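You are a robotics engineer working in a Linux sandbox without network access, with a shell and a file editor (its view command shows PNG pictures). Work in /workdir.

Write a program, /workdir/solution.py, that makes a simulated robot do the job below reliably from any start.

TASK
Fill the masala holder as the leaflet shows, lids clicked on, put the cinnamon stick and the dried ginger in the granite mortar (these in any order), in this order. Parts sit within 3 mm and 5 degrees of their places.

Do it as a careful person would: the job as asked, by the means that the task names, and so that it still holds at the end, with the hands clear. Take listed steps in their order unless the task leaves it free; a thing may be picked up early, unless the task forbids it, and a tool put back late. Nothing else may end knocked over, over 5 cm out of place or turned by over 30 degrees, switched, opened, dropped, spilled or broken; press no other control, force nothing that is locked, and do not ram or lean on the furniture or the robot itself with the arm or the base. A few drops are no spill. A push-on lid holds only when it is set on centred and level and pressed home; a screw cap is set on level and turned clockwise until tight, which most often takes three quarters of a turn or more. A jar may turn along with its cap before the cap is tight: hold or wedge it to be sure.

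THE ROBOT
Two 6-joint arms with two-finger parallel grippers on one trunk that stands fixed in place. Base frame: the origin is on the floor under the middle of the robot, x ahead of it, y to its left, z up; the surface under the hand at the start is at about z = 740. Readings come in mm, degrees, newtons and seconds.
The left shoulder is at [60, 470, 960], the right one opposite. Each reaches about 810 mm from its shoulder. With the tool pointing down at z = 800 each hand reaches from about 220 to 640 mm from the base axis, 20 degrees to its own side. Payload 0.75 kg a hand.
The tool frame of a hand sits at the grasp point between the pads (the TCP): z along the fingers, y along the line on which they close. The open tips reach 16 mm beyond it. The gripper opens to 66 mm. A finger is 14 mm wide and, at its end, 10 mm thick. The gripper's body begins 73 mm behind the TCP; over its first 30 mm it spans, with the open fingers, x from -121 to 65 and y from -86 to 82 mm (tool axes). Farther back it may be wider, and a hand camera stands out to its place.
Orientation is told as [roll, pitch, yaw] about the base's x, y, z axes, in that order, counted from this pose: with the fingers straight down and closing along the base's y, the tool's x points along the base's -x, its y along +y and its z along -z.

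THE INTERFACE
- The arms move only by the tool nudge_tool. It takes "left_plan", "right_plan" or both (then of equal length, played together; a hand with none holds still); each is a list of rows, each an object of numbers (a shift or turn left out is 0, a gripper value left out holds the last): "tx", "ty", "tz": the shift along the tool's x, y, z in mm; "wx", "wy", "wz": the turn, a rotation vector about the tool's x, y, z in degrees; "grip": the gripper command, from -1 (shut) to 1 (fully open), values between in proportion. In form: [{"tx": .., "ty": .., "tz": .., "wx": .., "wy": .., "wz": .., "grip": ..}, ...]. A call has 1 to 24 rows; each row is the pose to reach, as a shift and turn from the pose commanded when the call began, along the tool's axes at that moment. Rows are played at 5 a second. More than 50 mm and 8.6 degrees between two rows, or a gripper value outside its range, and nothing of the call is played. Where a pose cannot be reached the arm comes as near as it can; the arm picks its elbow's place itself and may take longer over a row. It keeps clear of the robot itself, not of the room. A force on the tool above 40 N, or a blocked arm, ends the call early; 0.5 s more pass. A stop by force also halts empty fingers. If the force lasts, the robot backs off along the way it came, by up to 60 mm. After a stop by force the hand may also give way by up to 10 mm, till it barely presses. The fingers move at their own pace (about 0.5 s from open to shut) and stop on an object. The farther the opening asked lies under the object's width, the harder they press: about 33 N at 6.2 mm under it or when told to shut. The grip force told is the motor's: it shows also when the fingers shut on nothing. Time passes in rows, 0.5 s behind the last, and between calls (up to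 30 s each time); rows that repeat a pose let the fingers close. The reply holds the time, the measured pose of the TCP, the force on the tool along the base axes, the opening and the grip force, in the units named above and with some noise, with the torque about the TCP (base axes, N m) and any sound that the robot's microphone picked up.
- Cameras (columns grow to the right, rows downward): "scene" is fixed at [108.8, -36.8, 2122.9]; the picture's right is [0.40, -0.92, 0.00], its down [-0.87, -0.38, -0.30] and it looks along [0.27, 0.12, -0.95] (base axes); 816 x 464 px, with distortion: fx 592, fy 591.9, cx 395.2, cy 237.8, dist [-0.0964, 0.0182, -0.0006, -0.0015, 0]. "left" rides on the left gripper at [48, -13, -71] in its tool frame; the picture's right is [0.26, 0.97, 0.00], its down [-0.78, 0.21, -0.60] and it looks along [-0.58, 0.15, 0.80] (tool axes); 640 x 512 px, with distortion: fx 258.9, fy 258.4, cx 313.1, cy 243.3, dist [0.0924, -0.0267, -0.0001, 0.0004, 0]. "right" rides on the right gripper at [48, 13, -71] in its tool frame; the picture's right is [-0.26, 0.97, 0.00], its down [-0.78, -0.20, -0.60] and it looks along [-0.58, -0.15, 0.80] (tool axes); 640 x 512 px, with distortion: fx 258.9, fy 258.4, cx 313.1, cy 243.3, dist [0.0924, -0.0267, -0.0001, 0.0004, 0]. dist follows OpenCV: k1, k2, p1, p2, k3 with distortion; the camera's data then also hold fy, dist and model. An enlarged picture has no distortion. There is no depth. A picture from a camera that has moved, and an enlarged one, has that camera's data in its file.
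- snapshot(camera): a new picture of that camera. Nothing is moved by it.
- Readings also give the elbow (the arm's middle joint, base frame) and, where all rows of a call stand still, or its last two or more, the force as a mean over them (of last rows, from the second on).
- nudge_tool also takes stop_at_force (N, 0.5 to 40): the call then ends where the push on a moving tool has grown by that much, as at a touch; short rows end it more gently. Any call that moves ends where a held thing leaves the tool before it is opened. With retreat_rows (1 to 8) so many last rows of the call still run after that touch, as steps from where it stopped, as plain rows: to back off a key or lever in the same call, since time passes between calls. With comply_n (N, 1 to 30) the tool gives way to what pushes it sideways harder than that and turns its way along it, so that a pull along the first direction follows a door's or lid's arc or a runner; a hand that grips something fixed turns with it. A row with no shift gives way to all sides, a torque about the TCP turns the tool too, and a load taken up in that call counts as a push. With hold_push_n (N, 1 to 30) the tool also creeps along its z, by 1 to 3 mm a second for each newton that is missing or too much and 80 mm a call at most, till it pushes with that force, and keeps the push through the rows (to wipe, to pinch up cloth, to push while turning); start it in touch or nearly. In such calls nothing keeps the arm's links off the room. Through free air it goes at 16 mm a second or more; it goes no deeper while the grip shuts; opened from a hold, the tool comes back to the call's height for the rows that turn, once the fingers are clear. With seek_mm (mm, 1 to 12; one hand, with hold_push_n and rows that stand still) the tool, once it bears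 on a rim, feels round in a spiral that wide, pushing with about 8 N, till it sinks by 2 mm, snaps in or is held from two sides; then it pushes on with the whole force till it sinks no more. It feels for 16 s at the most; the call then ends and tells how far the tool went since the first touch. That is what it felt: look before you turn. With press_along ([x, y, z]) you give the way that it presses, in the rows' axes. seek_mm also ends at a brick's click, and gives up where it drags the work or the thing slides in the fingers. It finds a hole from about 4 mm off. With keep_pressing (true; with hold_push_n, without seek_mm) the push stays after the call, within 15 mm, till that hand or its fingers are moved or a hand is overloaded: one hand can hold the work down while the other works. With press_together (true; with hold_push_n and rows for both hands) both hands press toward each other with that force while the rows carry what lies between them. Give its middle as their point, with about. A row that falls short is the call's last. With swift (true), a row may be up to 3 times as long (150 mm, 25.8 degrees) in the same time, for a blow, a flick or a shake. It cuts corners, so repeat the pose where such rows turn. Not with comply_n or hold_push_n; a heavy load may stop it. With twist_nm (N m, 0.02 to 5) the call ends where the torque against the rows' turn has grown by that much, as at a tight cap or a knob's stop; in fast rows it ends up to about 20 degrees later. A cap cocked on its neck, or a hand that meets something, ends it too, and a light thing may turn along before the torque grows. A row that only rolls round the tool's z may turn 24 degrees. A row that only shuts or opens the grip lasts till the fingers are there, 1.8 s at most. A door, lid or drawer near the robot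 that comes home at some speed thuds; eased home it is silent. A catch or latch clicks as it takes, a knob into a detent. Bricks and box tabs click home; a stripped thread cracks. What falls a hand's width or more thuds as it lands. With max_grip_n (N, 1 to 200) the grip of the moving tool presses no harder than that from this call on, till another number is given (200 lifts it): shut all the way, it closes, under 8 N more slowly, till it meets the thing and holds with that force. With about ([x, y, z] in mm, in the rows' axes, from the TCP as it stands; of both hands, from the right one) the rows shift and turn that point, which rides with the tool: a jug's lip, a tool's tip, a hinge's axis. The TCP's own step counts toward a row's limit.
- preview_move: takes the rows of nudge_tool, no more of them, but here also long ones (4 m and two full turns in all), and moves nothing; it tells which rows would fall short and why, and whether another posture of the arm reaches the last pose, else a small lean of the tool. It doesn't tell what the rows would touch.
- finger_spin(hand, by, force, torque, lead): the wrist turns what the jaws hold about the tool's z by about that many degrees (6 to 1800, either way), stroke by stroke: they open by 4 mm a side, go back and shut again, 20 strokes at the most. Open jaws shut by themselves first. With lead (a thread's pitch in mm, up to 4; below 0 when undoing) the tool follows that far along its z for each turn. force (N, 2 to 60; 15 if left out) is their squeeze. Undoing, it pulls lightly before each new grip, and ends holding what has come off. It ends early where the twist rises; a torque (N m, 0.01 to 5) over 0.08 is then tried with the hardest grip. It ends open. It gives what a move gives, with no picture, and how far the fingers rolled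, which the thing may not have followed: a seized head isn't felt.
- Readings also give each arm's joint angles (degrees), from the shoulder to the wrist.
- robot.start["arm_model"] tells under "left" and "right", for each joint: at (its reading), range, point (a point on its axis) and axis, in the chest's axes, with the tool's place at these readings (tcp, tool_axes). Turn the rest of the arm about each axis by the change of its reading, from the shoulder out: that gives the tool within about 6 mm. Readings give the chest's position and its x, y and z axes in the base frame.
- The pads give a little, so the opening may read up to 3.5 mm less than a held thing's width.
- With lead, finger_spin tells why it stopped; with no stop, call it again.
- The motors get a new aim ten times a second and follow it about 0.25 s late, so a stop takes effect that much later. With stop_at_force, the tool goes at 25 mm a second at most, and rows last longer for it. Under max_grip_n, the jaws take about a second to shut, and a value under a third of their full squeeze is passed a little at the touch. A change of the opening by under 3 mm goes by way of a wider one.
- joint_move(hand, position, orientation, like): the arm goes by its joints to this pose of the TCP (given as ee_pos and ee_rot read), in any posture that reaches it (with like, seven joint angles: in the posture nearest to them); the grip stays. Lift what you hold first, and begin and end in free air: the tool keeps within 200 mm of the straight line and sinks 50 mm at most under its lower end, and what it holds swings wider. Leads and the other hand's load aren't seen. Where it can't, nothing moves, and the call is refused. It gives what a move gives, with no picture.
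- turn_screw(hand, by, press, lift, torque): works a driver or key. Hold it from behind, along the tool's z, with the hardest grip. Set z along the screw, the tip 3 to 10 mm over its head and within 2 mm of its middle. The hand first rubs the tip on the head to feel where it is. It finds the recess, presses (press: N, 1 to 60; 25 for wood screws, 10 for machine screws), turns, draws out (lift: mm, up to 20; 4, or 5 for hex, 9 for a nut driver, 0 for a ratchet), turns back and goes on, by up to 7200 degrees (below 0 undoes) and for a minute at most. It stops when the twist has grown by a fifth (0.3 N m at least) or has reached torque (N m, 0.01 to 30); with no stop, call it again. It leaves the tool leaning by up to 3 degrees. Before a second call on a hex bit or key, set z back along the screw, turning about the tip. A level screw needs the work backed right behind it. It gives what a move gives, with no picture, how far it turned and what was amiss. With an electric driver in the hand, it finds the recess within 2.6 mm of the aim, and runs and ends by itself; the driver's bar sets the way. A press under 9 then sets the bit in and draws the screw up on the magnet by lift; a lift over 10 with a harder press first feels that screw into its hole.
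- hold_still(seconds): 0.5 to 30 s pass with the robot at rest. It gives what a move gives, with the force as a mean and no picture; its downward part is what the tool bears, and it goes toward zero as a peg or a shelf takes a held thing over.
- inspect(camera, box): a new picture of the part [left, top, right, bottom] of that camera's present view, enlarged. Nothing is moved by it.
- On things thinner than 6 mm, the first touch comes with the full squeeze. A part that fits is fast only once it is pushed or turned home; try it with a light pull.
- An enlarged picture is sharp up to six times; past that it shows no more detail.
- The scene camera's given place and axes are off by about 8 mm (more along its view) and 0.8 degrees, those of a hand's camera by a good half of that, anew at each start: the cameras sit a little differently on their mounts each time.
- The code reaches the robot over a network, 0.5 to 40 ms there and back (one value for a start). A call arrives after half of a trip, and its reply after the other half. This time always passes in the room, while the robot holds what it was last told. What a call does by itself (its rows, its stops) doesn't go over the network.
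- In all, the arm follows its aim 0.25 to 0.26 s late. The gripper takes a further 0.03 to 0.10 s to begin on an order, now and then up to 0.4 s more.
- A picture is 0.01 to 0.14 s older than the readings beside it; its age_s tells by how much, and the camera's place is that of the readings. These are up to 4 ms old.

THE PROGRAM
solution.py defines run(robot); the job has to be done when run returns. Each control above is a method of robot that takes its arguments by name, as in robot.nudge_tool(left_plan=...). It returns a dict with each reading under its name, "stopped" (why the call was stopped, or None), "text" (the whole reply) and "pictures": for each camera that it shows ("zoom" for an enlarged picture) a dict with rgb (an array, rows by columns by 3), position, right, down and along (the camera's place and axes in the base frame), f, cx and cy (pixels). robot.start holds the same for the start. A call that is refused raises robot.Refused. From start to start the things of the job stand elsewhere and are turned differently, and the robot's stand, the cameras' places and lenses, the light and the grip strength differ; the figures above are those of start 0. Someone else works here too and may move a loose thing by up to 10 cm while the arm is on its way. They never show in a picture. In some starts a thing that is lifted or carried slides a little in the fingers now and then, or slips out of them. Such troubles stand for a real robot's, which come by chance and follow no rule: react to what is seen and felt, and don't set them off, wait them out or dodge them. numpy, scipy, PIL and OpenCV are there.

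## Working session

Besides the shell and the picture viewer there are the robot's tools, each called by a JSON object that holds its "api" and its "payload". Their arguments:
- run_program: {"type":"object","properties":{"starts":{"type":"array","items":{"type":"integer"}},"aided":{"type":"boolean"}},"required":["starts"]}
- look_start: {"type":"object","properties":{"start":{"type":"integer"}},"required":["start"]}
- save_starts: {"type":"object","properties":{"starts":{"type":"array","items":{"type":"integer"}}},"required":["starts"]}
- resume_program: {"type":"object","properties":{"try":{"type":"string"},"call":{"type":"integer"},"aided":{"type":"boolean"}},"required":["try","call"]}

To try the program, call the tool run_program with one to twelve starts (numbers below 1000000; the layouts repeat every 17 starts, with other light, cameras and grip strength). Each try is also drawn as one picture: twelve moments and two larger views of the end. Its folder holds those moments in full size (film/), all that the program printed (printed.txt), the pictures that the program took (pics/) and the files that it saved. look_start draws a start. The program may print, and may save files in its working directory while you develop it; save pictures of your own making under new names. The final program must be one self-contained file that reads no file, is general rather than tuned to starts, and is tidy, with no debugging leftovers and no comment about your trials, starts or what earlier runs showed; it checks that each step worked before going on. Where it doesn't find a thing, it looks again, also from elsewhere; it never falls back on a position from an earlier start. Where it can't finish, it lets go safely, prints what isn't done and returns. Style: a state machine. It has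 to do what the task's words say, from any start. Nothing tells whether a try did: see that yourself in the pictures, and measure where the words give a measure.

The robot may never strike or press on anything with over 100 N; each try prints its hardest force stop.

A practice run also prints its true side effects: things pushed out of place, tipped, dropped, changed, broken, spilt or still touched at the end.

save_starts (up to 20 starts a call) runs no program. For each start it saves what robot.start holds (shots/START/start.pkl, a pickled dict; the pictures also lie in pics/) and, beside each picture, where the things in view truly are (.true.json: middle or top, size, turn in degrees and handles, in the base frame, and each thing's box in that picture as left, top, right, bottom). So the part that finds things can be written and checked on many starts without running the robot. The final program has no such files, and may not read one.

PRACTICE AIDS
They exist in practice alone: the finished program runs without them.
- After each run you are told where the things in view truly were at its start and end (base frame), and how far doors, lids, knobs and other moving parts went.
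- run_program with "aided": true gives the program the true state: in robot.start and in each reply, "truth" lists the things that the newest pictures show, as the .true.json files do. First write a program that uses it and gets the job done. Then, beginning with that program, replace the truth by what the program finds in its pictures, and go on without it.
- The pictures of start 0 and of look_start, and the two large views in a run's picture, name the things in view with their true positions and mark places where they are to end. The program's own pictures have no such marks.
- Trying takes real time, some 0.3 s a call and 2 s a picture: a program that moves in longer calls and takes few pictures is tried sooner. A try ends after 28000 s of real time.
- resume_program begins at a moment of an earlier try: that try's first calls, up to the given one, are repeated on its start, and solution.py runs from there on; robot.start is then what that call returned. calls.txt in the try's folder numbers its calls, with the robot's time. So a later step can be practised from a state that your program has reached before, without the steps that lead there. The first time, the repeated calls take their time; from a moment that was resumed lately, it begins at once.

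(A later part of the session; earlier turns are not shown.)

```bash
cd /workdir && ls && ls src dev runs && wc -l src/*
```

```text
dev
pics
py
runs
shots
solution.py
src
start0
dev:
build.py
data.py
exp_base.py
plot.py
sol.py
t_survey.py
tops.py
u.py
vis0.py

runs:
002_start0
003_start0
004_start0
004_start1
004_start17
004_start5
005_start0
005_start6
006_start0
006_start6
007_start6
008_start13
008_start2
008_start3
009_start0
010_start0
010_start1
010_start10
010_start11
010_start2
010_start3
010_start4
010_start5
010_start6
010_start7
010_start8
010_start9
011_start12
011_start13
011_start14
011_start15
011_start16

src:
00_geometry.py
10_picture.py
20_things.py
30_survey.py
  100 src/00_geometry.py
  234 src/10_picture.py
  225 src/20_things.py
  238 src/30_survey.py
  797 total
```

```bash
cd /workdir && cat src/00_geometry.py src/10_picture.py
```

```text
"""Fill the masala holder as its leaflet shows, then put the cinnamon and the ginger in the mortar.

Lengths are in mm, angles in radians unless a name says otherwise, and poses are 4x4 matrices.
The scene camera finds the things, the hand cameras guide each grasp and each setting down, and
a state machine (class Job) takes the next step from what it sees.
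"""
import itertools
from dataclasses import dataclass

import cv2
import numpy as np
from scipy import ndimage
from scipy.spatial.transform import Rotation

cv2.setNumThreads(1)

# ---------------------------------------------------------------- geometry

DEG = np.pi / 180
UP = np.array([0.0, 0.0, 1.0])


def pose(position=(0, 0, 0), rotation=None):
    matrix = np.eye(4)
    matrix[:3, 3] = position
    if rotation is not None:
        matrix[:3, :3] = rotation
    return matrix


def turn(vector):
    return cv2.Rodrigues(np.asarray(vector, float))[0]


def rot_z(angle):
    c, s = np.cos(angle), np.sin(angle)
    return np.array([[c, -s, 0], [s, c, 0], [0, 0, 1]])


def rot_y(angle):
    c, s = np.cos(angle), np.sin(angle)
    return np.array([[c, 0, s], [0, 1, 0], [-s, 0, c]])


def flat(x, y, z, yaw=0.0):
    return pose((x, y, z), rot_z(yaw))


def inverse(matrix):
    back = matrix[:3, :3].T
    return pose(-back @ matrix[:3, 3], back)


def apply(matrix, points):
    return np.asarray(points, float) @ matrix[:3, :3].T + matrix[:3, 3]


def shifted(matrix, shift):
    return pose(matrix[:3, 3] + shift, matrix[:3, :3])


def step(six):
    """The pose made of a shift and a rotation vector."""
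    return pose(six[:3], turn(six[3:]))


def as_step(matrix):
    return np.r_[matrix[:3, 3], Rotation.from_matrix(matrix[:3, :3]).as_rotvec()]


def between(first, second, part):
    swing = as_step(inverse(first) @ second)[3:]
    return pose(first[:3, 3] + part * (second[:3, 3] - first[:3, 3]), first[:3, :3] @ turn(part * swing))


def unit(vector):
    return vector / np.sqrt((vector * vector).sum(-1, keepdims=True) + 1e-24)


def wrap(angle):
    return (angle + np.pi) % (2 * np.pi) - np.pi


def yaw_of(matrix):
    return np.arctan2(matrix[1, 0], matrix[0, 0])


def lean_of(matrix):
    return np.arccos(np.clip(matrix[2, 2], -1, 1))


def apart(first, second):
    """The level distance between two poses."""
    return float(np.linalg.norm(first[:2, 3] - second[:2, 3]))


def spread(shift, tilt_deg):
    """Six standard deviations from those of a shift and of a turn."""
    return np.r_[np.broadcast_to(shift, 3), np.broadcast_to(tilt_deg, 3) * DEG]


# ---------------------------------------------------------------- pictures and outline fitting

BINS = 12
ANY_WEIGHTS = np.array([0.35, 1, 1], np.float32)


class Picture:
    """A picture with its lens, its camera's pose and maps of its edges."""

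    def __init__(self, rgb, focal, centre, camera, distortion=None):
        self.rgb, self.camera = rgb, camera
        self.focal, self.centre = np.asarray(focal, float), np.asarray(centre, float)
        self.distortion = np.zeros(5) if distortion is None else np.asarray(distortion, float)
        self.smooth = cv2.GaussianBlur(rgb.astype(np.float32), (0, 0), 0.7)
        self.maps = {}

    @classmethod
    def of(cls, data):
        left, _, right = np.linalg.svd(np.stack([data["right"], data["down"], data["along"]], 1))
        return cls(data["rgb"], (data["f"], data.get("fy") or data["f"]), (data["cx"], data["cy"]),
                   pose(data["position"], left @ right), data.get("dist"))

    def pixels(self, points):
        """Project points that are given in the camera's frame."""
        depth = np.maximum(points[..., 2], 1e-3)
        x, y = points[..., 0] / depth, points[..., 1] / depth
        k1, k2, p1, p2, _ = self.distortion
        r2 = np.minimum(x * x + y * y, 2.8)
        gain = 1 + k1 * r2 + k2 * r2 * r2
        bent = [x * gain + 2 * p1 * x * y + p2 * (r2 + 2 * x * x), y * gain + p1 * (r2 + 2 * y * y) + 2 * p2 * x * y]
        return np.stack(bent, -1) * self.focal + self.centre

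    def project(self, points):
        return self.pixels(apply(inverse(self.camera), points))

    def ground(self, pixel, height):
        """The point at this height that an undistorted pixel shows."""
        ray = self.camera[:3, :3] @ np.r_[(np.asarray(pixel) - self.centre) / self.focal, 1]
        return self.camera[:3, 3] + ray * (height - self.camera[2, 3]) / ray[2]

    def inside(self, pixels, margin=4):
        return ((pixels > margin) & (pixels < np.array(self.rgb.shape[1::-1]) - 1 - margin)).all(-1)

    def sample(self, pixels):
        table = np.atleast_2d(pixels.reshape(-1, pixels.shape[-2], 2)).astype(np.float32)
        found = cv2.remap(self.smooth, table, None, cv2.INTER_LINEAR, borderMode=cv2.BORDER_REPLICATE)
        return found.reshape(*pixels.shape[:-1], 3)

    def edge_maps(self, shrink):
        """For each direction, how clearly an edge of that direction runs through each cell (0..255)."""
        if shrink not in self.maps:
            rows, columns = self.rgb.shape[0] // shrink, self.rgb.shape[1] // shrink
            small = cv2.resize(self.smooth[:rows * shrink, :columns * shrink], (columns, rows), interpolation=cv2.INTER_AREA)
            tones = tone(small) * ANY_WEIGHTS
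            dx, dy = (cv2.Sobel(tones, cv2.CV_32F, *order, scale=0.25) for order in ((1, 0), (0, 1)))
            xx, yy, xy = (cv2.transform(a * b, np.ones((1, 3))) for a, b in ((dx, dx), (dy, dy), (dx, dy)))
            total = xx + yy + 1e-9
            strength = total / (total + 0.09 ** 2)
            maps = []
            for angle in np.arange(BINS) * 2 * np.pi / BINS:
                match = ((xx - yy) * np.float32(np.cos(angle)) + xy * np.float32(2 * np.sin(angle))) / total
                maps.append((255 * strength * np.clip(3 * match - 1.8, 0, 1)).astype(np.uint8))
            self.maps[shrink] = np.stack(maps)
        return self.maps[shrink]


def tone(rgb):
    """Log brightness and two log colour ratios: a change of light moves only the first."""
    red, green, blue = np.moveaxis(np.log(np.asarray(rgb, np.float32) + 12), -1, 0)
    return np.stack([(red + green + blue) / 3, 2 * (red - green), 2 * (green - blue)], -1)


@dataclass
class Outline:
    """Points on a thing's edges, the direction across each edge, and the change of tone along that."""
    points: np.ndarray
    along: np.ndarray
    across: np.ndarray
    change: np.ndarray

    def __add__(self, other):
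        return joined([self, other])

    def __getitem__(self, chosen):
        return Outline(*(part[chosen] for part in vars(self).values()))

    def moved(self, matrix):
        back = matrix[:3, :3].T
        return Outline(apply(matrix, self.points), self.along @ back, self.across @ back, self.change)


def joined(outlines):
    return Outline(*(np.concatenate(parts) for parts in zip(*(vars(outline).values() for outline in outlines))))


ANY_CHANGE, DARKER, GREYER = (0, 0, 0), (-1, 0, 0), (0, -0.45, -0.9)


def make_outline(points, along, across, change):
    return Outline(points, *(unit(np.asarray(part, float)) + 0 * points for part in (along, across, change)))


def circle(centre, radius, change=ANY_CHANGE, spacing=3.0):
    angles = np.linspace(0, 2 * np.pi, int(2 * np.pi * radius / spacing), endpoint=False)
    out = np.stack([np.cos(angles), np.sin(angles), 0 * angles], 1)
    return make_outline(np.asarray(centre) + radius * out, np.cross(UP, out), -out, change)


def line(first, last, across, change=ANY_CHANGE, spacing=3.0):
    first, last = np.asarray(first, float), np.asarray(last, float)
    count = max(1, round(np.linalg.norm(last - first) / spacing))
    parts = (np.arange(count)[:, None] + 0.5) / count
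    return make_outline(first + parts * (last - first), last - first, across, change)


def rectangle(centre, length, width, change=ANY_CHANGE, spacing=3.0, corner=1.0):
    sides = []
    for out, half, half_side in (((1, 0, 0), length / 2, width / 2), ((0, 1, 0), width / 2, length / 2)):
        for sign in (1, -1):
            middle, side = centre + sign * half * np.array(out), np.cross(UP, out) * (half_side - corner)
            sides.append(line(middle - side, middle + side, -sign * np.array(out), change, spacing))
    return joined(sides)


def draw(picture, outline):
    """Pixels and pixel normals of an outline that is given in the camera's frame."""
    pixels = picture.pixels(outline.points)
    tangent = picture.pixels(outline.points + 0.2 * outline.along) - pixels
    normals = unit(tangent[:, ::-1] * [-1, 1])
    inward = picture.pixels(outline.points + 0.2 * outline.across) - pixels
    return pixels, normals * np.where((normals * inward).sum(1) < 0, -1, 1)[:, None]


def direction_bins(normals):
    return np.round(np.arctan2(normals[:, 1], normals[:, 0]) / np.pi * BINS).astype(int) % BINS


def edge_scores(picture, outline, shifts, shrink):
    """How well an outline (camera frame) lies on edges after each of these shifts (0..1)."""
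    maps = picture.edge_maps(shrink)
    bins = direction_bins(draw(picture, outline)[1])
    cells = np.floor((picture.pixels(outline.points + shifts[:, None]) + 0.5) / shrink).astype(int)
    cells = np.clip(cells, 0, np.array(maps.shape[:0:-1]) - 1)
    return maps[bins, cells[..., 1], cells[..., 0]].mean(1) / 255


def nearest_edges(picture, pixels, normals, change, reach):
    """The offset along each normal to the best edge within reach, and whether there is one."""
    offsets = np.arange(-reach - 2, reach + 3.0)
    path = pixels[:, None] + offsets[None, :, None] * normals[:, None]
    aside = 1.4 * normals[:, None, ::-1] * [-1, 1]
    profile = picture.sample(np.stack([path - aside, path, path + aside])).mean(0)
    tones, brightness = tone(profile), profile.mean(-1) + 12
    tones[..., 0] = brightness / brightness.mean(1, keepdims=True)
    slope = tones[:, 2:] - tones[:, :-2]
    height = np.where(change.any(1)[:, None], (slope * change[:, None]).sum(-1), np.linalg.norm(slope * ANY_WEIGHTS, axis=-1))
    middle = height[:, 1:-1]
    contrast = np.maximum(middle, 0) * (middle >= height[:, 2:]) * (middle > height[:, :-2])
    contrast *= np.minimum(1, brightness[:, 2:-2] / 110)
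    best = (contrast / (contrast + 0.15) * np.exp(-0.5 * (offsets[2:-2] / reach) ** 2)).argmax(1)
    rows = np.arange(len(best))
    before, top, after = (height[rows, best + k] for k in range(3))
    fine = np.clip(0.5 * (before - after) / (before - 2 * top + after - 1e-9), -0.5, 0.5)
    return best - reach + fine, contrast[rows, best]


@dataclass
class Fit:
    pose: np.ndarray
    information: np.ndarray
    support: float
    count: int
    strength: float = 0.0


def fit_outline(picture, outline_at, guess, frame, sigma, start=None, reaches=(6, 4, 3, 2, 2)):
    """Lay a thing's outline on the picture's edges.

    outline_at(pose) gives the visible outline in the world. The thing moves from the guess by a
    step along and about the frame's axes, which is expected to be as large as sigma.
    """
    to_camera = inverse(picture.camera) @ frame
    from_frame = inverse(frame) @ guess
    six = np.zeros(6) if start is None else np.array(start, float)
    prior = np.diag(1 / np.asarray(sigma) ** 2)
    for index, reach in enumerate(reaches):
        if index % 3 == 0:
            local = outline_at(frame @ step(six) @ from_frame).moved(inverse(frame @ step(six)))
        seen = local.moved(to_camera @ step(six))
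        visible = picture.inside(picture.pixels(seen.points)) & (seen.points[:, 2] > 15)
        if visible.sum() < 8:
            return Fit(guess, np.zeros((6, 6)), 0.0, 0)
        seen, drawn_at = seen[visible], six
        pixels, normals = draw(picture, seen)
        offsets, contrast = nearest_edges(picture, pixels, normals, seen.change, reach)
        clear = np.clip(contrast / 0.04 - 0.5, 0, 1)
        nudged = picture.pixels(seen.points + 0.01 * to_camera[:3, :3].T[:, None])
        by_shift = ((nudged - pixels) * normals).sum(-1).T / 0.01
        slopes = np.c_[by_shift, np.cross(local.points[visible] @ turn(six[3:]).T, by_shift)]
        for _ in range(4):
            miss = offsets - slopes @ (six - drawn_at)
            weights = clear / (1 + (miss / (0.4 * reach)) ** 2) ** 2
            information = slopes.T @ (slopes * weights[:, None])
            six = six + np.linalg.solve(information + prior, slopes.T @ (weights * miss) - prior @ six)
    on_edge = clear * (np.abs(miss) < 1.2)
    return Fit(frame @ step(six) @ from_frame, information, float(on_edge.mean()), int(on_edge.sum()),
               float((on_edge * contrast / (contrast + 0.15)).mean()))


def search_outline(picture, outline_at, guess, frame, sigma, ranges, shrink=2, tries=3):
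    """Try a grid of steps (one range for each of the six), then fit from the best few of them."""
    shifts = np.array(list(itertools.product(*ranges[:3])), float)
    to_camera = inverse(picture.camera)
    from_frame = inverse(frame) @ guess
    steps, scores = [], []
    for swing in itertools.product(*ranges[3:]):
        outline = outline_at(frame @ pose(rotation=turn(swing)) @ from_frame).moved(to_camera)
        outline = outline[picture.inside(picture.pixels(outline.points))]
        if len(outline.points) >= 8:
            outline = outline[::1 + len(outline.points) // 110]
            scores.append(edge_scores(picture, outline, shifts @ (to_camera @ frame)[:3, :3].T, shrink))
            steps.append(np.c_[shifts, np.tile(swing, (len(shifts), 1))])
    best = Fit(guess, np.zeros((6, 6)), 0.0, 0)
    if steps:
        steps = np.vstack(steps)
        scores = np.concatenate(scores) - 0.004 * ((steps / sigma) ** 2).sum(1)
        for _ in range(tries):
            start = steps[scores.argmax()]
            fit = fit_outline(picture, outline_at, guess, frame, sigma, start, (2 * shrink, shrink + 1, 3, 2, 2))
            best = max(best, fit, key=lambda each: each.strength)
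            scores[np.linalg.norm((steps - start) / spread(3.5, 7), axis=1) < 1] = -1
    return best
```

```bash
cd /workdir && cat src/20_things.py src/30_survey.py
```

```text
# ---------------------------------------------------------------- the things

TABLE_TOP, BOARD_TOP, HOLDER_TOP = 740.0, 746.0, 766.0
BOARD_SIZE, HOLDER_SIZE = (840.0, 370.0), (340.0, 210.0)

# The holder's frame lies in the middle of its top: x runs from the cloves to the tea, y to the wells.
SPICES = ("clove", "cardamom", "pepper", "tea")
WELLS = dict(zip(SPICES, ((-120, 66), (-40, 66), (40, 66), (120, 66))))
RING_COLOURS = dict(zip(SPICES, ((178, 76, 72), (95, 148, 88), (82, 106, 168), (232, 190, 75))))
TEAK = (165, 115, 80)
MORTAR_RECESS, PESTLE_SLOT, SCOOP_SLOT = (-85, -46), (75, -22), (75, -74)


def holder_outline():
    outline = (circle((*MORTAR_RECESS, 0), 35.5, DARKER, 4) + rectangle((*PESTLE_SLOT, 0), 101, 32.5, DARKER, 4)
               + rectangle((*SCOOP_SLOT, 0), 95, 29, DARKER, 4))
    for spice, (x, y) in WELLS.items():
        outline += circle((x, y, 0), 28.6, tone(RING_COLOURS[spice]) - tone(TEAK), 4)
        outline += rectangle((x, y - 40, 0), 62, 14, (1, -0.5, -0.4), 4)
    return outline


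HOLDER_OUTLINE = holder_outline()
LYING = pose(rotation=rot_y(np.pi / 2))


class Lathed:
    """A shape that is round about an axis, given by (height, radius) corners from end to end.

    Marks are the corners that show as an edge even away from the silhouette, with their change of colour.
    """

    def __init__(self, corners, marks=None, edge=ANY_CHANGE, axis=np.eye(4), spacing=2.5):
        self.heights, self.radii = np.array(corners, float).T
        self.marks, self.edge, self.axis, self.spacing = marks or {}, edge, axis, spacing
        self.facing = unit(np.stack([np.diff(self.heights), -np.diff(self.radii)], 1))
        self.to_axis = inverse(axis)
        self.rings = {index: circle((0, 0, corners[index][0]), corners[index][1], self.marks.get(index, edge), spacing)
                      for index in range(1, len(corners) - 1)}

    def contains(self, points):
        local = apply(self.to_axis, points)
        return np.hypot(local[..., 0], local[..., 1]) < np.interp(local[..., 2], self.heights, self.radii) - 0.3

    def outline(self, eye):
        eye = apply(self.to_axis, eye)
        parts = []
        for index, ring in self.rings.items():
            sight = np.c_[-ring.across @ eye - self.radii[index], np.full(len(ring.points), eye[2] - self.heights[index])]
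            below, above = (sight @ self.facing[index - 1:index + 1].T > 0).T
            inward = unit(self.facing[index - 1:index + 1].sum(0))
            rim = Outline(ring.points, ring.along, ring.across * inward[0] - UP * inward[1], ring.change)
            parts.append(ring[below | above] if index in self.marks else rim[below != above])
        for index, (outward, upward) in enumerate(self.facing):
            reach = outward * np.hypot(eye[0], eye[1])
            offset = outward * self.radii[index] - upward * (eye[2] - self.heights[index])
            if abs(offset) < reach:
                for side in (1, -1):
                    out = rot_z(np.arctan2(eye[1], eye[0]) + side * np.arccos(offset / reach))[:, 0]
                    first, last = (out * self.radii[k] + UP * self.heights[k] for k in (index, index + 1))
                    parts.append(line(first, last, -out * outward - UP * upward, self.edge, self.spacing))
        return joined(parts).moved(self.axis)


def rounded_rectangle(centre, length, width, radius, change=ANY_CHANGE):
    outline = rectangle(centre, length, width, change, 2.5, radius)
    bend = circle(centre, radius, change, 2.5)
    bend.points = bend.points - np.sign(bend.across) * [length / 2 - radius, width / 2 - radius, 0]
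    return outline + bend[np.abs(bend.across[:, :2]).min(1) > 0.05]


class Scoop:
    """The scoop stands on z = 0 with its bowl toward -x."""

    handle = Lathed([(-5, 0), (-5, 7.8), (42.3, 7.8), (44.5, 5), (44.5, 0)], axis=shifted(LYING, (0, 0, 10.7)))
    hollow = rounded_rectangle(np.array([-25, 0, 18]), 34.7, 20.5, 8, DARKER)
    rim = rounded_rectangle(np.array([-25, 0, 17]), 40, 26, 9)
    foot = rounded_rectangle(np.array([-25, 0, 4.5]), 39.5, 25.5, 9)

    def contains(self, points):
        bowl = (np.abs(points - [-25, 0, 8.5]) < [17.5, 11, 8]).all(-1)
        return bowl | self.handle.contains(points)

    def outline(self, eye):
        far = self.rim[((eye - self.rim.points) * self.rim.across).sum(1) > 0]
        near = self.foot[((eye - self.foot.points) * self.foot.across).sum(1) < 0]
        handle = self.handle.outline(eye)
        return self.hollow + far + near + handle[handle.points[:, 0] > -3]


class Topped:
    """A shape whose sides take on the colour of what is around it, so that only its top is used."""

    def __init__(self, top, corners):
        self.top, self.contains = top, Lathed(corners).contains

    def outline(self, eye):
        return self.top


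def patch(centre, length, width):
    return np.stack(np.meshgrid(np.arange(-length / 2, length / 2 + 0.1), np.arange(-width / 2, width / 2 + 0.1), 0),
                    -1).reshape(-1, 3) + centre


@dataclass
class Kind:
    """What all things of one kind share. Their frame lies in the middle of the underside."""
    shape: object
    size: tuple
    pivot: float
    face: np.ndarray
    least_support: float
    mass: float = 0.03

    @property
    def round(self):
        return self.size[0] == self.size[1]

    def footprint(self, inset=0.0):
        length, width = self.size[0] - 2 * inset, self.size[1] - 2 * inset
        if self.round:
            return circle((0, 0, 0), length / 2).points
        return np.array([(-1, -1, 0), (1, -1, 0), (1, 1, 0), (-1, 1, 0)]) * (length / 2, width / 2, 0)


def lying(corners, radius, edge=ANY_CHANGE):
    return Lathed(corners, edge=edge, axis=shifted(LYING, UP * radius), spacing=2)


KINDS = {
    "tin": Kind(Lathed([(1, 0), (1, 22), (38.5, 22), (52, 22), (52, 20.8), (52, 0)], {2: ANY_CHANGE, 4: DARKER}),
                (44, 44, 52), 52, patch((0, 0, 48), 22, 22), 0.4, 0.06),
    "lid": Kind(Topped(circle((0, 0, 14.7), 25.1, np.add(GREYER, (0.12, 0, 0)), 2), [(0, 0), (0, 26), (13, 26), (14.5, 0)]),
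                (52, 52, 15), 14.7, patch((0, 0, 15), 26, 26), 0.6),
    "mortar": Kind(Topped(circle((0, 0, 54), 44.3, GREYER) + circle((0, 0, 54), 35, DARKER),
                          [(0, 0), (0, 34), (14, 34), (25, 42), (33, 45.5), (52, 44), (53, 0)]),
                   (91, 91, 54), 54, circle((0, 0, 54), 40).points, 0.45, 0.5),
    "pestle": Kind(lying([(-48, 0), (-47, 8), (-44, 14.5), (-15, 14.5), (32, 12), (39, 14.3), (45, 14.3), (47.3, 7),
                          (48, 0)], 14.5, GREYER), (96, 29, 29), 14.5, patch((0, 0, 27), 80, 14), 0.35, 0.15),
    "scoop": Kind(Scoop(), (90, 26, 18), 14, patch((20, 0, 17), 40, 8), 0.5),
    "cinnamon": Kind(lying([(-21, 0), (-21, 7.3), (21, 7.3), (21, 0)], 7.4), (42, 15, 15), 7.4, patch((0, 0, 14), 28, 8), 0.5),
    "ginger": Kind(lying([(-21.5, 0), (-17, 5), (-10, 8), (9, 8.7), (15, 6.5), (20, 2.5), (20.5, 0)], 8.5),
                   (44, 18, 17), 8.5, patch((0, 0, 15), 26, 8), 0.45),
}

# Each thing's face: its three tones less those of the teak and its unevenness, with how much they vary.
LOOKS = {
    "clove": ((-0.46, -0.03, -0.40, 0.22), (0.15, 0.08, 0.10, 0.06)),
    "cardamom": ((-0.09, -0.56, 0.22, 0.24), (0.15, 0.08, 0.10, 0.06)),
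    "pepper": ((-1.00, -0.39, -0.51, 0.16), (0.15, 0.08, 0.10, 0.06)),
    "tea": ((-0.69, -0.19, -0.33, 0.05), (0.15, 0.08, 0.10, 0.06)),
    "lid": ((0.31, -0.55, -0.50, 0.01), (0.25, 0.12, 0.12, 0.03)),
    "mortar": ((0.36, -0.58, -0.52, 0.10), (0.15, 0.08, 0.08, 0.04)),
    "pestle": ((0.15, -0.57, -0.50, 0.20), (0.15, 0.08, 0.08, 0.04)),
    "scoop": ((0.36, -0.25, 0.01, 0.06), (0.15, 0.20, 0.13, 0.05)),
    "cinnamon": ((-0.10, 0.17, 0.05, 0.05), (0.15, 0.07, 0.10, 0.04)),
    "ginger": ((0.36, -0.36, 0.04, 0.05), (0.15, 0.15, 0.11, 0.04)),
}


@dataclass(eq=False)
class Thing:
    name: str
    pose: np.ndarray

    @property
    def kind_name(self):
        return "tin" if self.name in SPICES else self.name

    @property
    def kind(self):
        return KINDS[self.kind_name]

    def pivot(self):
        return self.pose @ pose(UP * self.kind.pivot)


SIGHT_STEPS = np.array([1.5, 3, 5, 8, 12, 16, 21, 26, 32, 38, 45, 52, 60, 70, 80, 90, 102, 115, 130])


def unhidden(outline, eye, solids):
    """The part of an outline that none of the solids, each a (shape, pose), hides from the eye."""
    way = eye - outline.points
    lengths = np.minimum(SIGHT_STEPS, np.linalg.norm(way, axis=1)[:, None])
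    rays = outline.points[:, None] + lengths[..., None] * unit(way)[:, None]
    free = np.ones(len(way), bool)
    for shape, where in solids:
        free &= ~shape.contains(apply(inverse(where), rays)).any(1)
    return outline[free]


def outliner(shape, picture, solids=()):
    """A function that gives what this picture would show of the shape's outline at any pose."""
    eye = picture.camera[:3, 3]

    def outline_at(where):
        outline = shape.outline(apply(inverse(where), eye)).moved(where)
        return unhidden(outline, eye, [(shape, where), *solids])

    return outline_at


class Fingers:
    """The two wedge-shaped fingers in the tool's frame, a little enlarged."""

    def __init__(self, opening):
        self.half = opening / 2

    def contains(self, points):
        back = 17 - points[..., 2]
        out = np.abs(points[..., 1]) - self.half
        return (back > 0) & (np.abs(points[..., 0]) < 6 + 0.33 * back) & (out > 0.3) & (out < 2 + 0.45 * back)

    def outline(self):
        parts = []
        for side in (1, -1):
            near, far, inner, outer = (np.array([x, side * (self.half + y), z]) for x, y, z in
                                       ((5.05, 0, 16), (-5.05, -0.2, 16), (-17.5, 2.9, -22), (9.8, 9.65, -7)))
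            parts += [line(near + 0.15 * (far - near), far + 0.15 * (near - far), -UP, DARKER, 1.4),
                      line(far + 0.05 * (inner - far), inner, (1, 0, 0), DARKER, 1.6),
                      line(near + 0.05 * (outer - near), outer, (-1, 0, 0), DARKER, 1.2)]
        return joined(parts)


# ---------------------------------------------------------------- the survey from above

AREA = ((205.0, 835.0), (-595.0, 665.0))
GRAIN = 0.7


def zoom_boxes(scene):
    """Boxes of the scene picture whose enlargements cover the work area."""
    (x0, x1), (y0, y1) = AREA
    grid = np.stack(np.meshgrid(np.arange(x0, x1 + 1, 10), np.arange(y0, y1 + 1, 10), BOARD_TOP), -1)
    pixels = scene.project(grid.reshape(-1, 3))
    pixels = pixels[scene.inside(pixels, 0)]
    width = 16 * round(scene.focal[0] * 0.42 / 16)
    size = np.array([width, width * 9 // 16])
    limit = np.array(scene.rgb.shape[1::-1]) - size

    def corners(values, length):
        count = int(np.ceil(np.ptp(values) / (length - 8)))
        return np.linspace(values.min(), values.max() - length, count)

    boxes = []
    for top in corners(pixels[:, 1], size[1]):
        band = pixels[(pixels[:, 1] >= top) & (pixels[:, 1] <= top + size[1])]
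        for left in corners(band[:, 0], size[0]):
            corner = np.clip([left, top], 0, limit).astype(int)
            boxes.append([int(value) for value in (*corner, *(corner + size))])
    return boxes


def stitch(tiles):
    """Join enlargements into one picture that looks straight down from the same point."""
    (x0, x1), (y0, y1) = AREA
    size = (round((y1 - y0) / GRAIN), round((x1 - x0) / GRAIN))
    eye = tiles[0].camera[:3, 3]
    camera = pose(eye, [[0, -1, 0], [-1, 0, 0], [0, 0, -1]])
    focal, centre = (eye[2] - BOARD_TOP) / GRAIN, ((y1 - eye[1]) / GRAIN, (x1 - eye[0]) / GRAIN)
    rgb = np.zeros((size[1], size[0], 3), np.uint8)
    lens = np.array([[focal, 0, centre[0]], [0, focal, centre[1]], [0, 0, 1]])
    for tile in tiles:
        tile_lens = np.array([[tile.focal[0], 0, tile.centre[0]], [0, tile.focal[1], tile.centre[1]], [0, 0, 1]])
        warp = lens @ camera[:3, :3].T @ tile.camera[:3, :3] @ np.linalg.inv(tile_lens)
        cv2.warpPerspective(tile.rgb, warp, size, rgb, cv2.INTER_LINEAR, cv2.BORDER_TRANSPARENT)
    return Picture(rgb, (focal, focal), centre, camera)


def scan(top, outline, height, yaws, shrink):
    """Slide a level outline over the top view; gives the best score and its yaw at each cell."""
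    maps = top.edge_maps(shrink)
    origin = top.ground(np.array(top.rgb.shape[1::-1]) / 2, height)
    pad = int(np.linalg.norm(outline.points, axis=1).max() * 1.15 / GRAIN / shrink) + 2
    padded = np.pad(maps, ((0, 0), (pad, pad), (pad, pad))).astype(np.uint16)
    rows, columns = maps.shape[1:]
    best, best_yaw = np.zeros((rows, columns), np.uint16), np.zeros((rows, columns), np.float32)
    for yaw in yaws:
        pixels, normals = draw(top, outline.moved(inverse(top.camera) @ flat(*origin, yaw)))
        cells = np.round((pixels - top.project(origin)) / shrink).astype(int) + pad
        total = np.zeros_like(best)
        for (column, row), index in zip(cells, direction_bins(normals)):
            total += padded[index, row:row + rows, column:column + columns]
        best_yaw[total > best] = yaw
        np.maximum(best, total, out=best)
    return best / np.float32(255 * len(outline.points)), best_yaw


def likely_poses(top, outline, height, yaws, shrink, count, gap):
    """The poses at which a level outline scores best, at least gap apart."""
    scores, best_yaw = scan(top, outline, height, yaws, shrink)
    for _ in range(count):
        row, column = np.unravel_index(scores.argmax(), scores.shape)
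        pixel = (np.array([column, row]) + 0.5) * shrink - 0.5
        yield flat(*top.ground(pixel, height), best_yaw[row, column])
        cv2.circle(scores, (int(column), int(row)), int(gap / GRAIN / shrink), 0, -1)


BOARD_OUTLINE = rectangle(np.zeros(3), *BOARD_SIZE, (0.4, -0.9, -0.2), 12)
WANTED = {"mortar": 1, "tin": 4, "lid": 4, "pestle": 1, "scoop": 1, "cinnamon": 1, "ginger": 1}
CELL = 2.0


def levelled(where, height):
    return flat(where[0, 3], where[1, 3], height, yaw_of(where))


def within(where, size, points, inset=0.0):
    return (np.abs(apply(inverse(where), points)[..., :2]) < np.array(size) / 2 - inset).all(-1)


class World:
    """What the scene camera knows: the board, the holder, the loose things and what else is in the way."""

    def __init__(self):
        self.correction = self.holder = self.board = self.clutter = self.top = self.teak = None
        self.things = []

    def named(self, name):
        return [thing for thing in self.things if thing.name == name]

    def update(self, top, placed):
        """Take in a new top view. Things that are known to be in their places are not looked for."""
        self.top = top
        if self.correction is not None:
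            top.camera = self.correction @ top.camera
        if not self.find_holder():
            return False
        self.teak = np.median(self.tones(apply(self.holder, patch((0, 12, 0), 320, 4))), 0)
        if self.board is None:
            self.find_board()
        former, self.things = self.things, []
        for kind_name, wanted in WANTED.items():
            fixed = [thing for thing in placed if thing.kind_name == kind_name]
            self.find_things(kind_name, wanted - len(fixed), former, placed)
        if self.clutter is None:
            self.find_clutter()
        return True

    def tones(self, points):
        return tone(self.top.sample(self.top.project(points)))

    def find_holder(self):
        top, first = self.top, self.correction is None
        sigma = spread((10, 10, 25), (0.8, 0.8, 3)) if first else spread((10, 10, 0.01), (0.001, 0.001, 3))
        for guess in itertools.chain([] if first else [self.holder],
                                     likely_poses(top, HOLDER_OUTLINE[::4], HOLDER_TOP, np.arange(0, 360, 2) * DEG, 4, 4, 30)):
            fit = fit_outline(top, HOLDER_OUTLINE.moved, guess, guess, sigma, reaches=(8, 6, 4, 3, 2, 2))
            if fit.support > 0.45:
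                break
        else:
            return False
        if first:
            eye, normal = top.camera[:3, 3], fit.pose[:3, 2]
            upright = pose(eye) @ pose(rotation=turn(np.cross(normal, UP))) @ pose(-eye)
            self.correction = shifted(upright, UP * (HOLDER_TOP - (upright @ fit.pose)[2, 3]))
            top.camera, fit.pose = self.correction @ top.camera, self.correction @ fit.pose
        self.holder = levelled(fit.pose, HOLDER_TOP)
        return True

    def find_board(self):
        guesses = likely_poses(self.top, BOARD_OUTLINE, BOARD_TOP, np.arange(-115, -65, 0.6) * DEG, 4, 6, 5)
        fits = [fit_outline(self.top, BOARD_OUTLINE.moved, guess, guess, spread((10, 10, 0.01), (0.001, 0.001, 1)),
                            reaches=(14, 8, 4, 3)) for guess in guesses]
        self.board = max(fits, key=lambda fit: fit.strength).pose

    def surface(self, points):
        """The height of what lies under these points: table, board or holder."""
        heights = np.where(within(self.board, BOARD_SIZE, points), BOARD_TOP, TABLE_TOP)
        return np.where(within(self.holder, HOLDER_SIZE, points), HOLDER_TOP, heights)

    def rest(self, kind, where):
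        """Move a thing along the camera's line of sight until it rests on what is under it."""
        for _ in range(2):
            if lean_of(where) < 4 * DEG:
                rise = self.surface(where[:3, 3]) - where[2, 3]
            else:
                underside = apply(where, kind.footprint(2))
                rise = (self.surface(underside) - underside[:, 2]).max()
            sight = self.top.camera[:3, 3] - where[:3, 3]
            where = shifted(where, sight * rise / sight[2])
        return where

    def leanings(self, where):
        """The ways in which a round thing may lean where it stands, as turns about the world's axes."""
        local = apply(inverse(self.board), where[:3, 3])
        turns = [np.zeros(3)]
        for axis in (0, 1):
            if -8 < abs(local[axis]) - BOARD_SIZE[axis] / 2 < 38:
                turns.append(np.cross(UP, self.board[:3, axis]) * np.sign(local[axis]) * 11 * DEG)
        return turns

    def examine(self, kind_name, guess):
        """Fit a thing of this kind near the guess; gives it with a measure of how sure that is (0 if not at all)."""
        kind = KINDS[kind_name]
        outline_at = outliner(kind.shape, self.top)
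        guess = self.rest(kind, guess)
        frame = pose(apply(guess, UP * kind.pivot))
        if kind.round:
            turns = self.leanings(guess)
            sigma = spread((3, 3, 0.01), (5, 5, 0.001) if len(turns) > 1 else 0.001)
        else:
            turns, sigma = [np.zeros(3), np.pi * UP], spread((3, 3, 0.01), (0.001, 0.001, 6))
        fit = max((fit_outline(self.top, outline_at, frame @ pose(rotation=turn(swing)) @ inverse(frame) @ guess, frame,
                               sigma, reaches=(5, 3, 2, 2)) for swing in turns), key=lambda each: each.strength)
        where = self.rest(kind, fit.pose)
        face = self.tones(apply(where, kind.face))
        look = np.r_[np.median(face, 0) - self.teak, face[:, 0].std()]
        unlike, name = min((np.linalg.norm((look - LOOKS[name][0]) / LOOKS[name][1]), name)
                           for name in (SPICES if kind_name == "tin" else [kind_name]))
        plausible = fit.support > kind.least_support and unlike < 5
        return Thing(name, where), plausible * fit.support / (1 + (unlike / 4) ** 2)

    def taken(self, thing, others):
        """Whether a thing's middle lies, in the picture, on one of the other things or on an empty well."""
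        pixel = self.top.project(thing.pivot()[:3, 3])
        for other in others:
            local = apply(inverse(other.pose), self.top.ground(pixel, other.pivot()[2, 3]))[:2] / other.kind.size[:2]
            if (np.hypot(*local) if other.kind.round else np.abs(local).max()) < 0.5:
                return True
        return False

    def find_things(self, kind_name, wanted, former, placed):
        kind = KINDS[kind_name]

        def choose(sightings):
            chosen = []
            for thing, sure in sorted(sightings, key=lambda each: -each[1]):
                twin = kind_name == "tin" and thing.name in [other.name for other in chosen + placed]
                if sure and len(chosen) < wanted and not twin and not self.taken(thing, self.things + chosen + placed):
                    chosen.append(thing)
            return chosen

        sightings = [self.examine(kind_name, levelled(thing.pose, thing.pose[2, 3]) if not kind.round else
                                  pose(thing.pivot()[:3, 3] - UP * kind.pivot))
                     for thing in former if thing.kind_name == kind_name]
        if len(choose([each for each in sightings if each[1] > 0.4])) < wanted:
            template = kind.shape.outline(UP * 1e5).moved(pose(-UP * kind.pivot))
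            template = template[::1 + len(template.points) // 60]
            yaws = [0] if kind.round else np.arange(0, 360, 7.5) * DEG
            guesses = likely_poses(self.top, template, BOARD_TOP + kind.pivot, yaws, 2, 18, 14)
            sightings += [self.examine(kind_name, shifted(guess, -UP * kind.pivot)) for guess in guesses]
        self.things += choose(sightings)

    def grid(self):
        (x0, x1), (y0, y1) = AREA
        return np.stack(np.broadcast_arrays(np.arange(x0, x1, CELL)[:, None], np.arange(y0, y1, CELL), TABLE_TOP), -1)

    def find_clutter(self):
        """Whatever stands behind the board, such as the leaflet, is taken to rise steeply from its foot."""
        grid = self.grid()
        tones = self.tones(grid) - self.teak
        behind = apply(inverse(self.board), grid)[..., 1] > BOARD_SIZE[1] / 2 + 20
        odd = behind & ((tones[..., 1] < -0.35) | (np.abs(tones[..., 2]) > 0.45))
        for thing in self.things:
            odd &= np.linalg.norm(grid - self.top.ground(self.top.project(thing.pivot()[:3, 3]), TABLE_TOP), axis=-1) > 30
        odd = ndimage.binary_opening(np.pad(odd, 20, "edge"), iterations=2)
        odd = ndimage.binary_fill_holes(ndimage.binary_closing(np.pad(odd, 20, "edge"), iterations=12))[20:-20, 20:-20]
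        depth = ndimage.distance_transform_edt(odd)[20:-20, 20:-20] * CELL
        self.clutter = np.where(depth > 0, TABLE_TOP + np.minimum(15 + 3 * depth, 270), 0)
```

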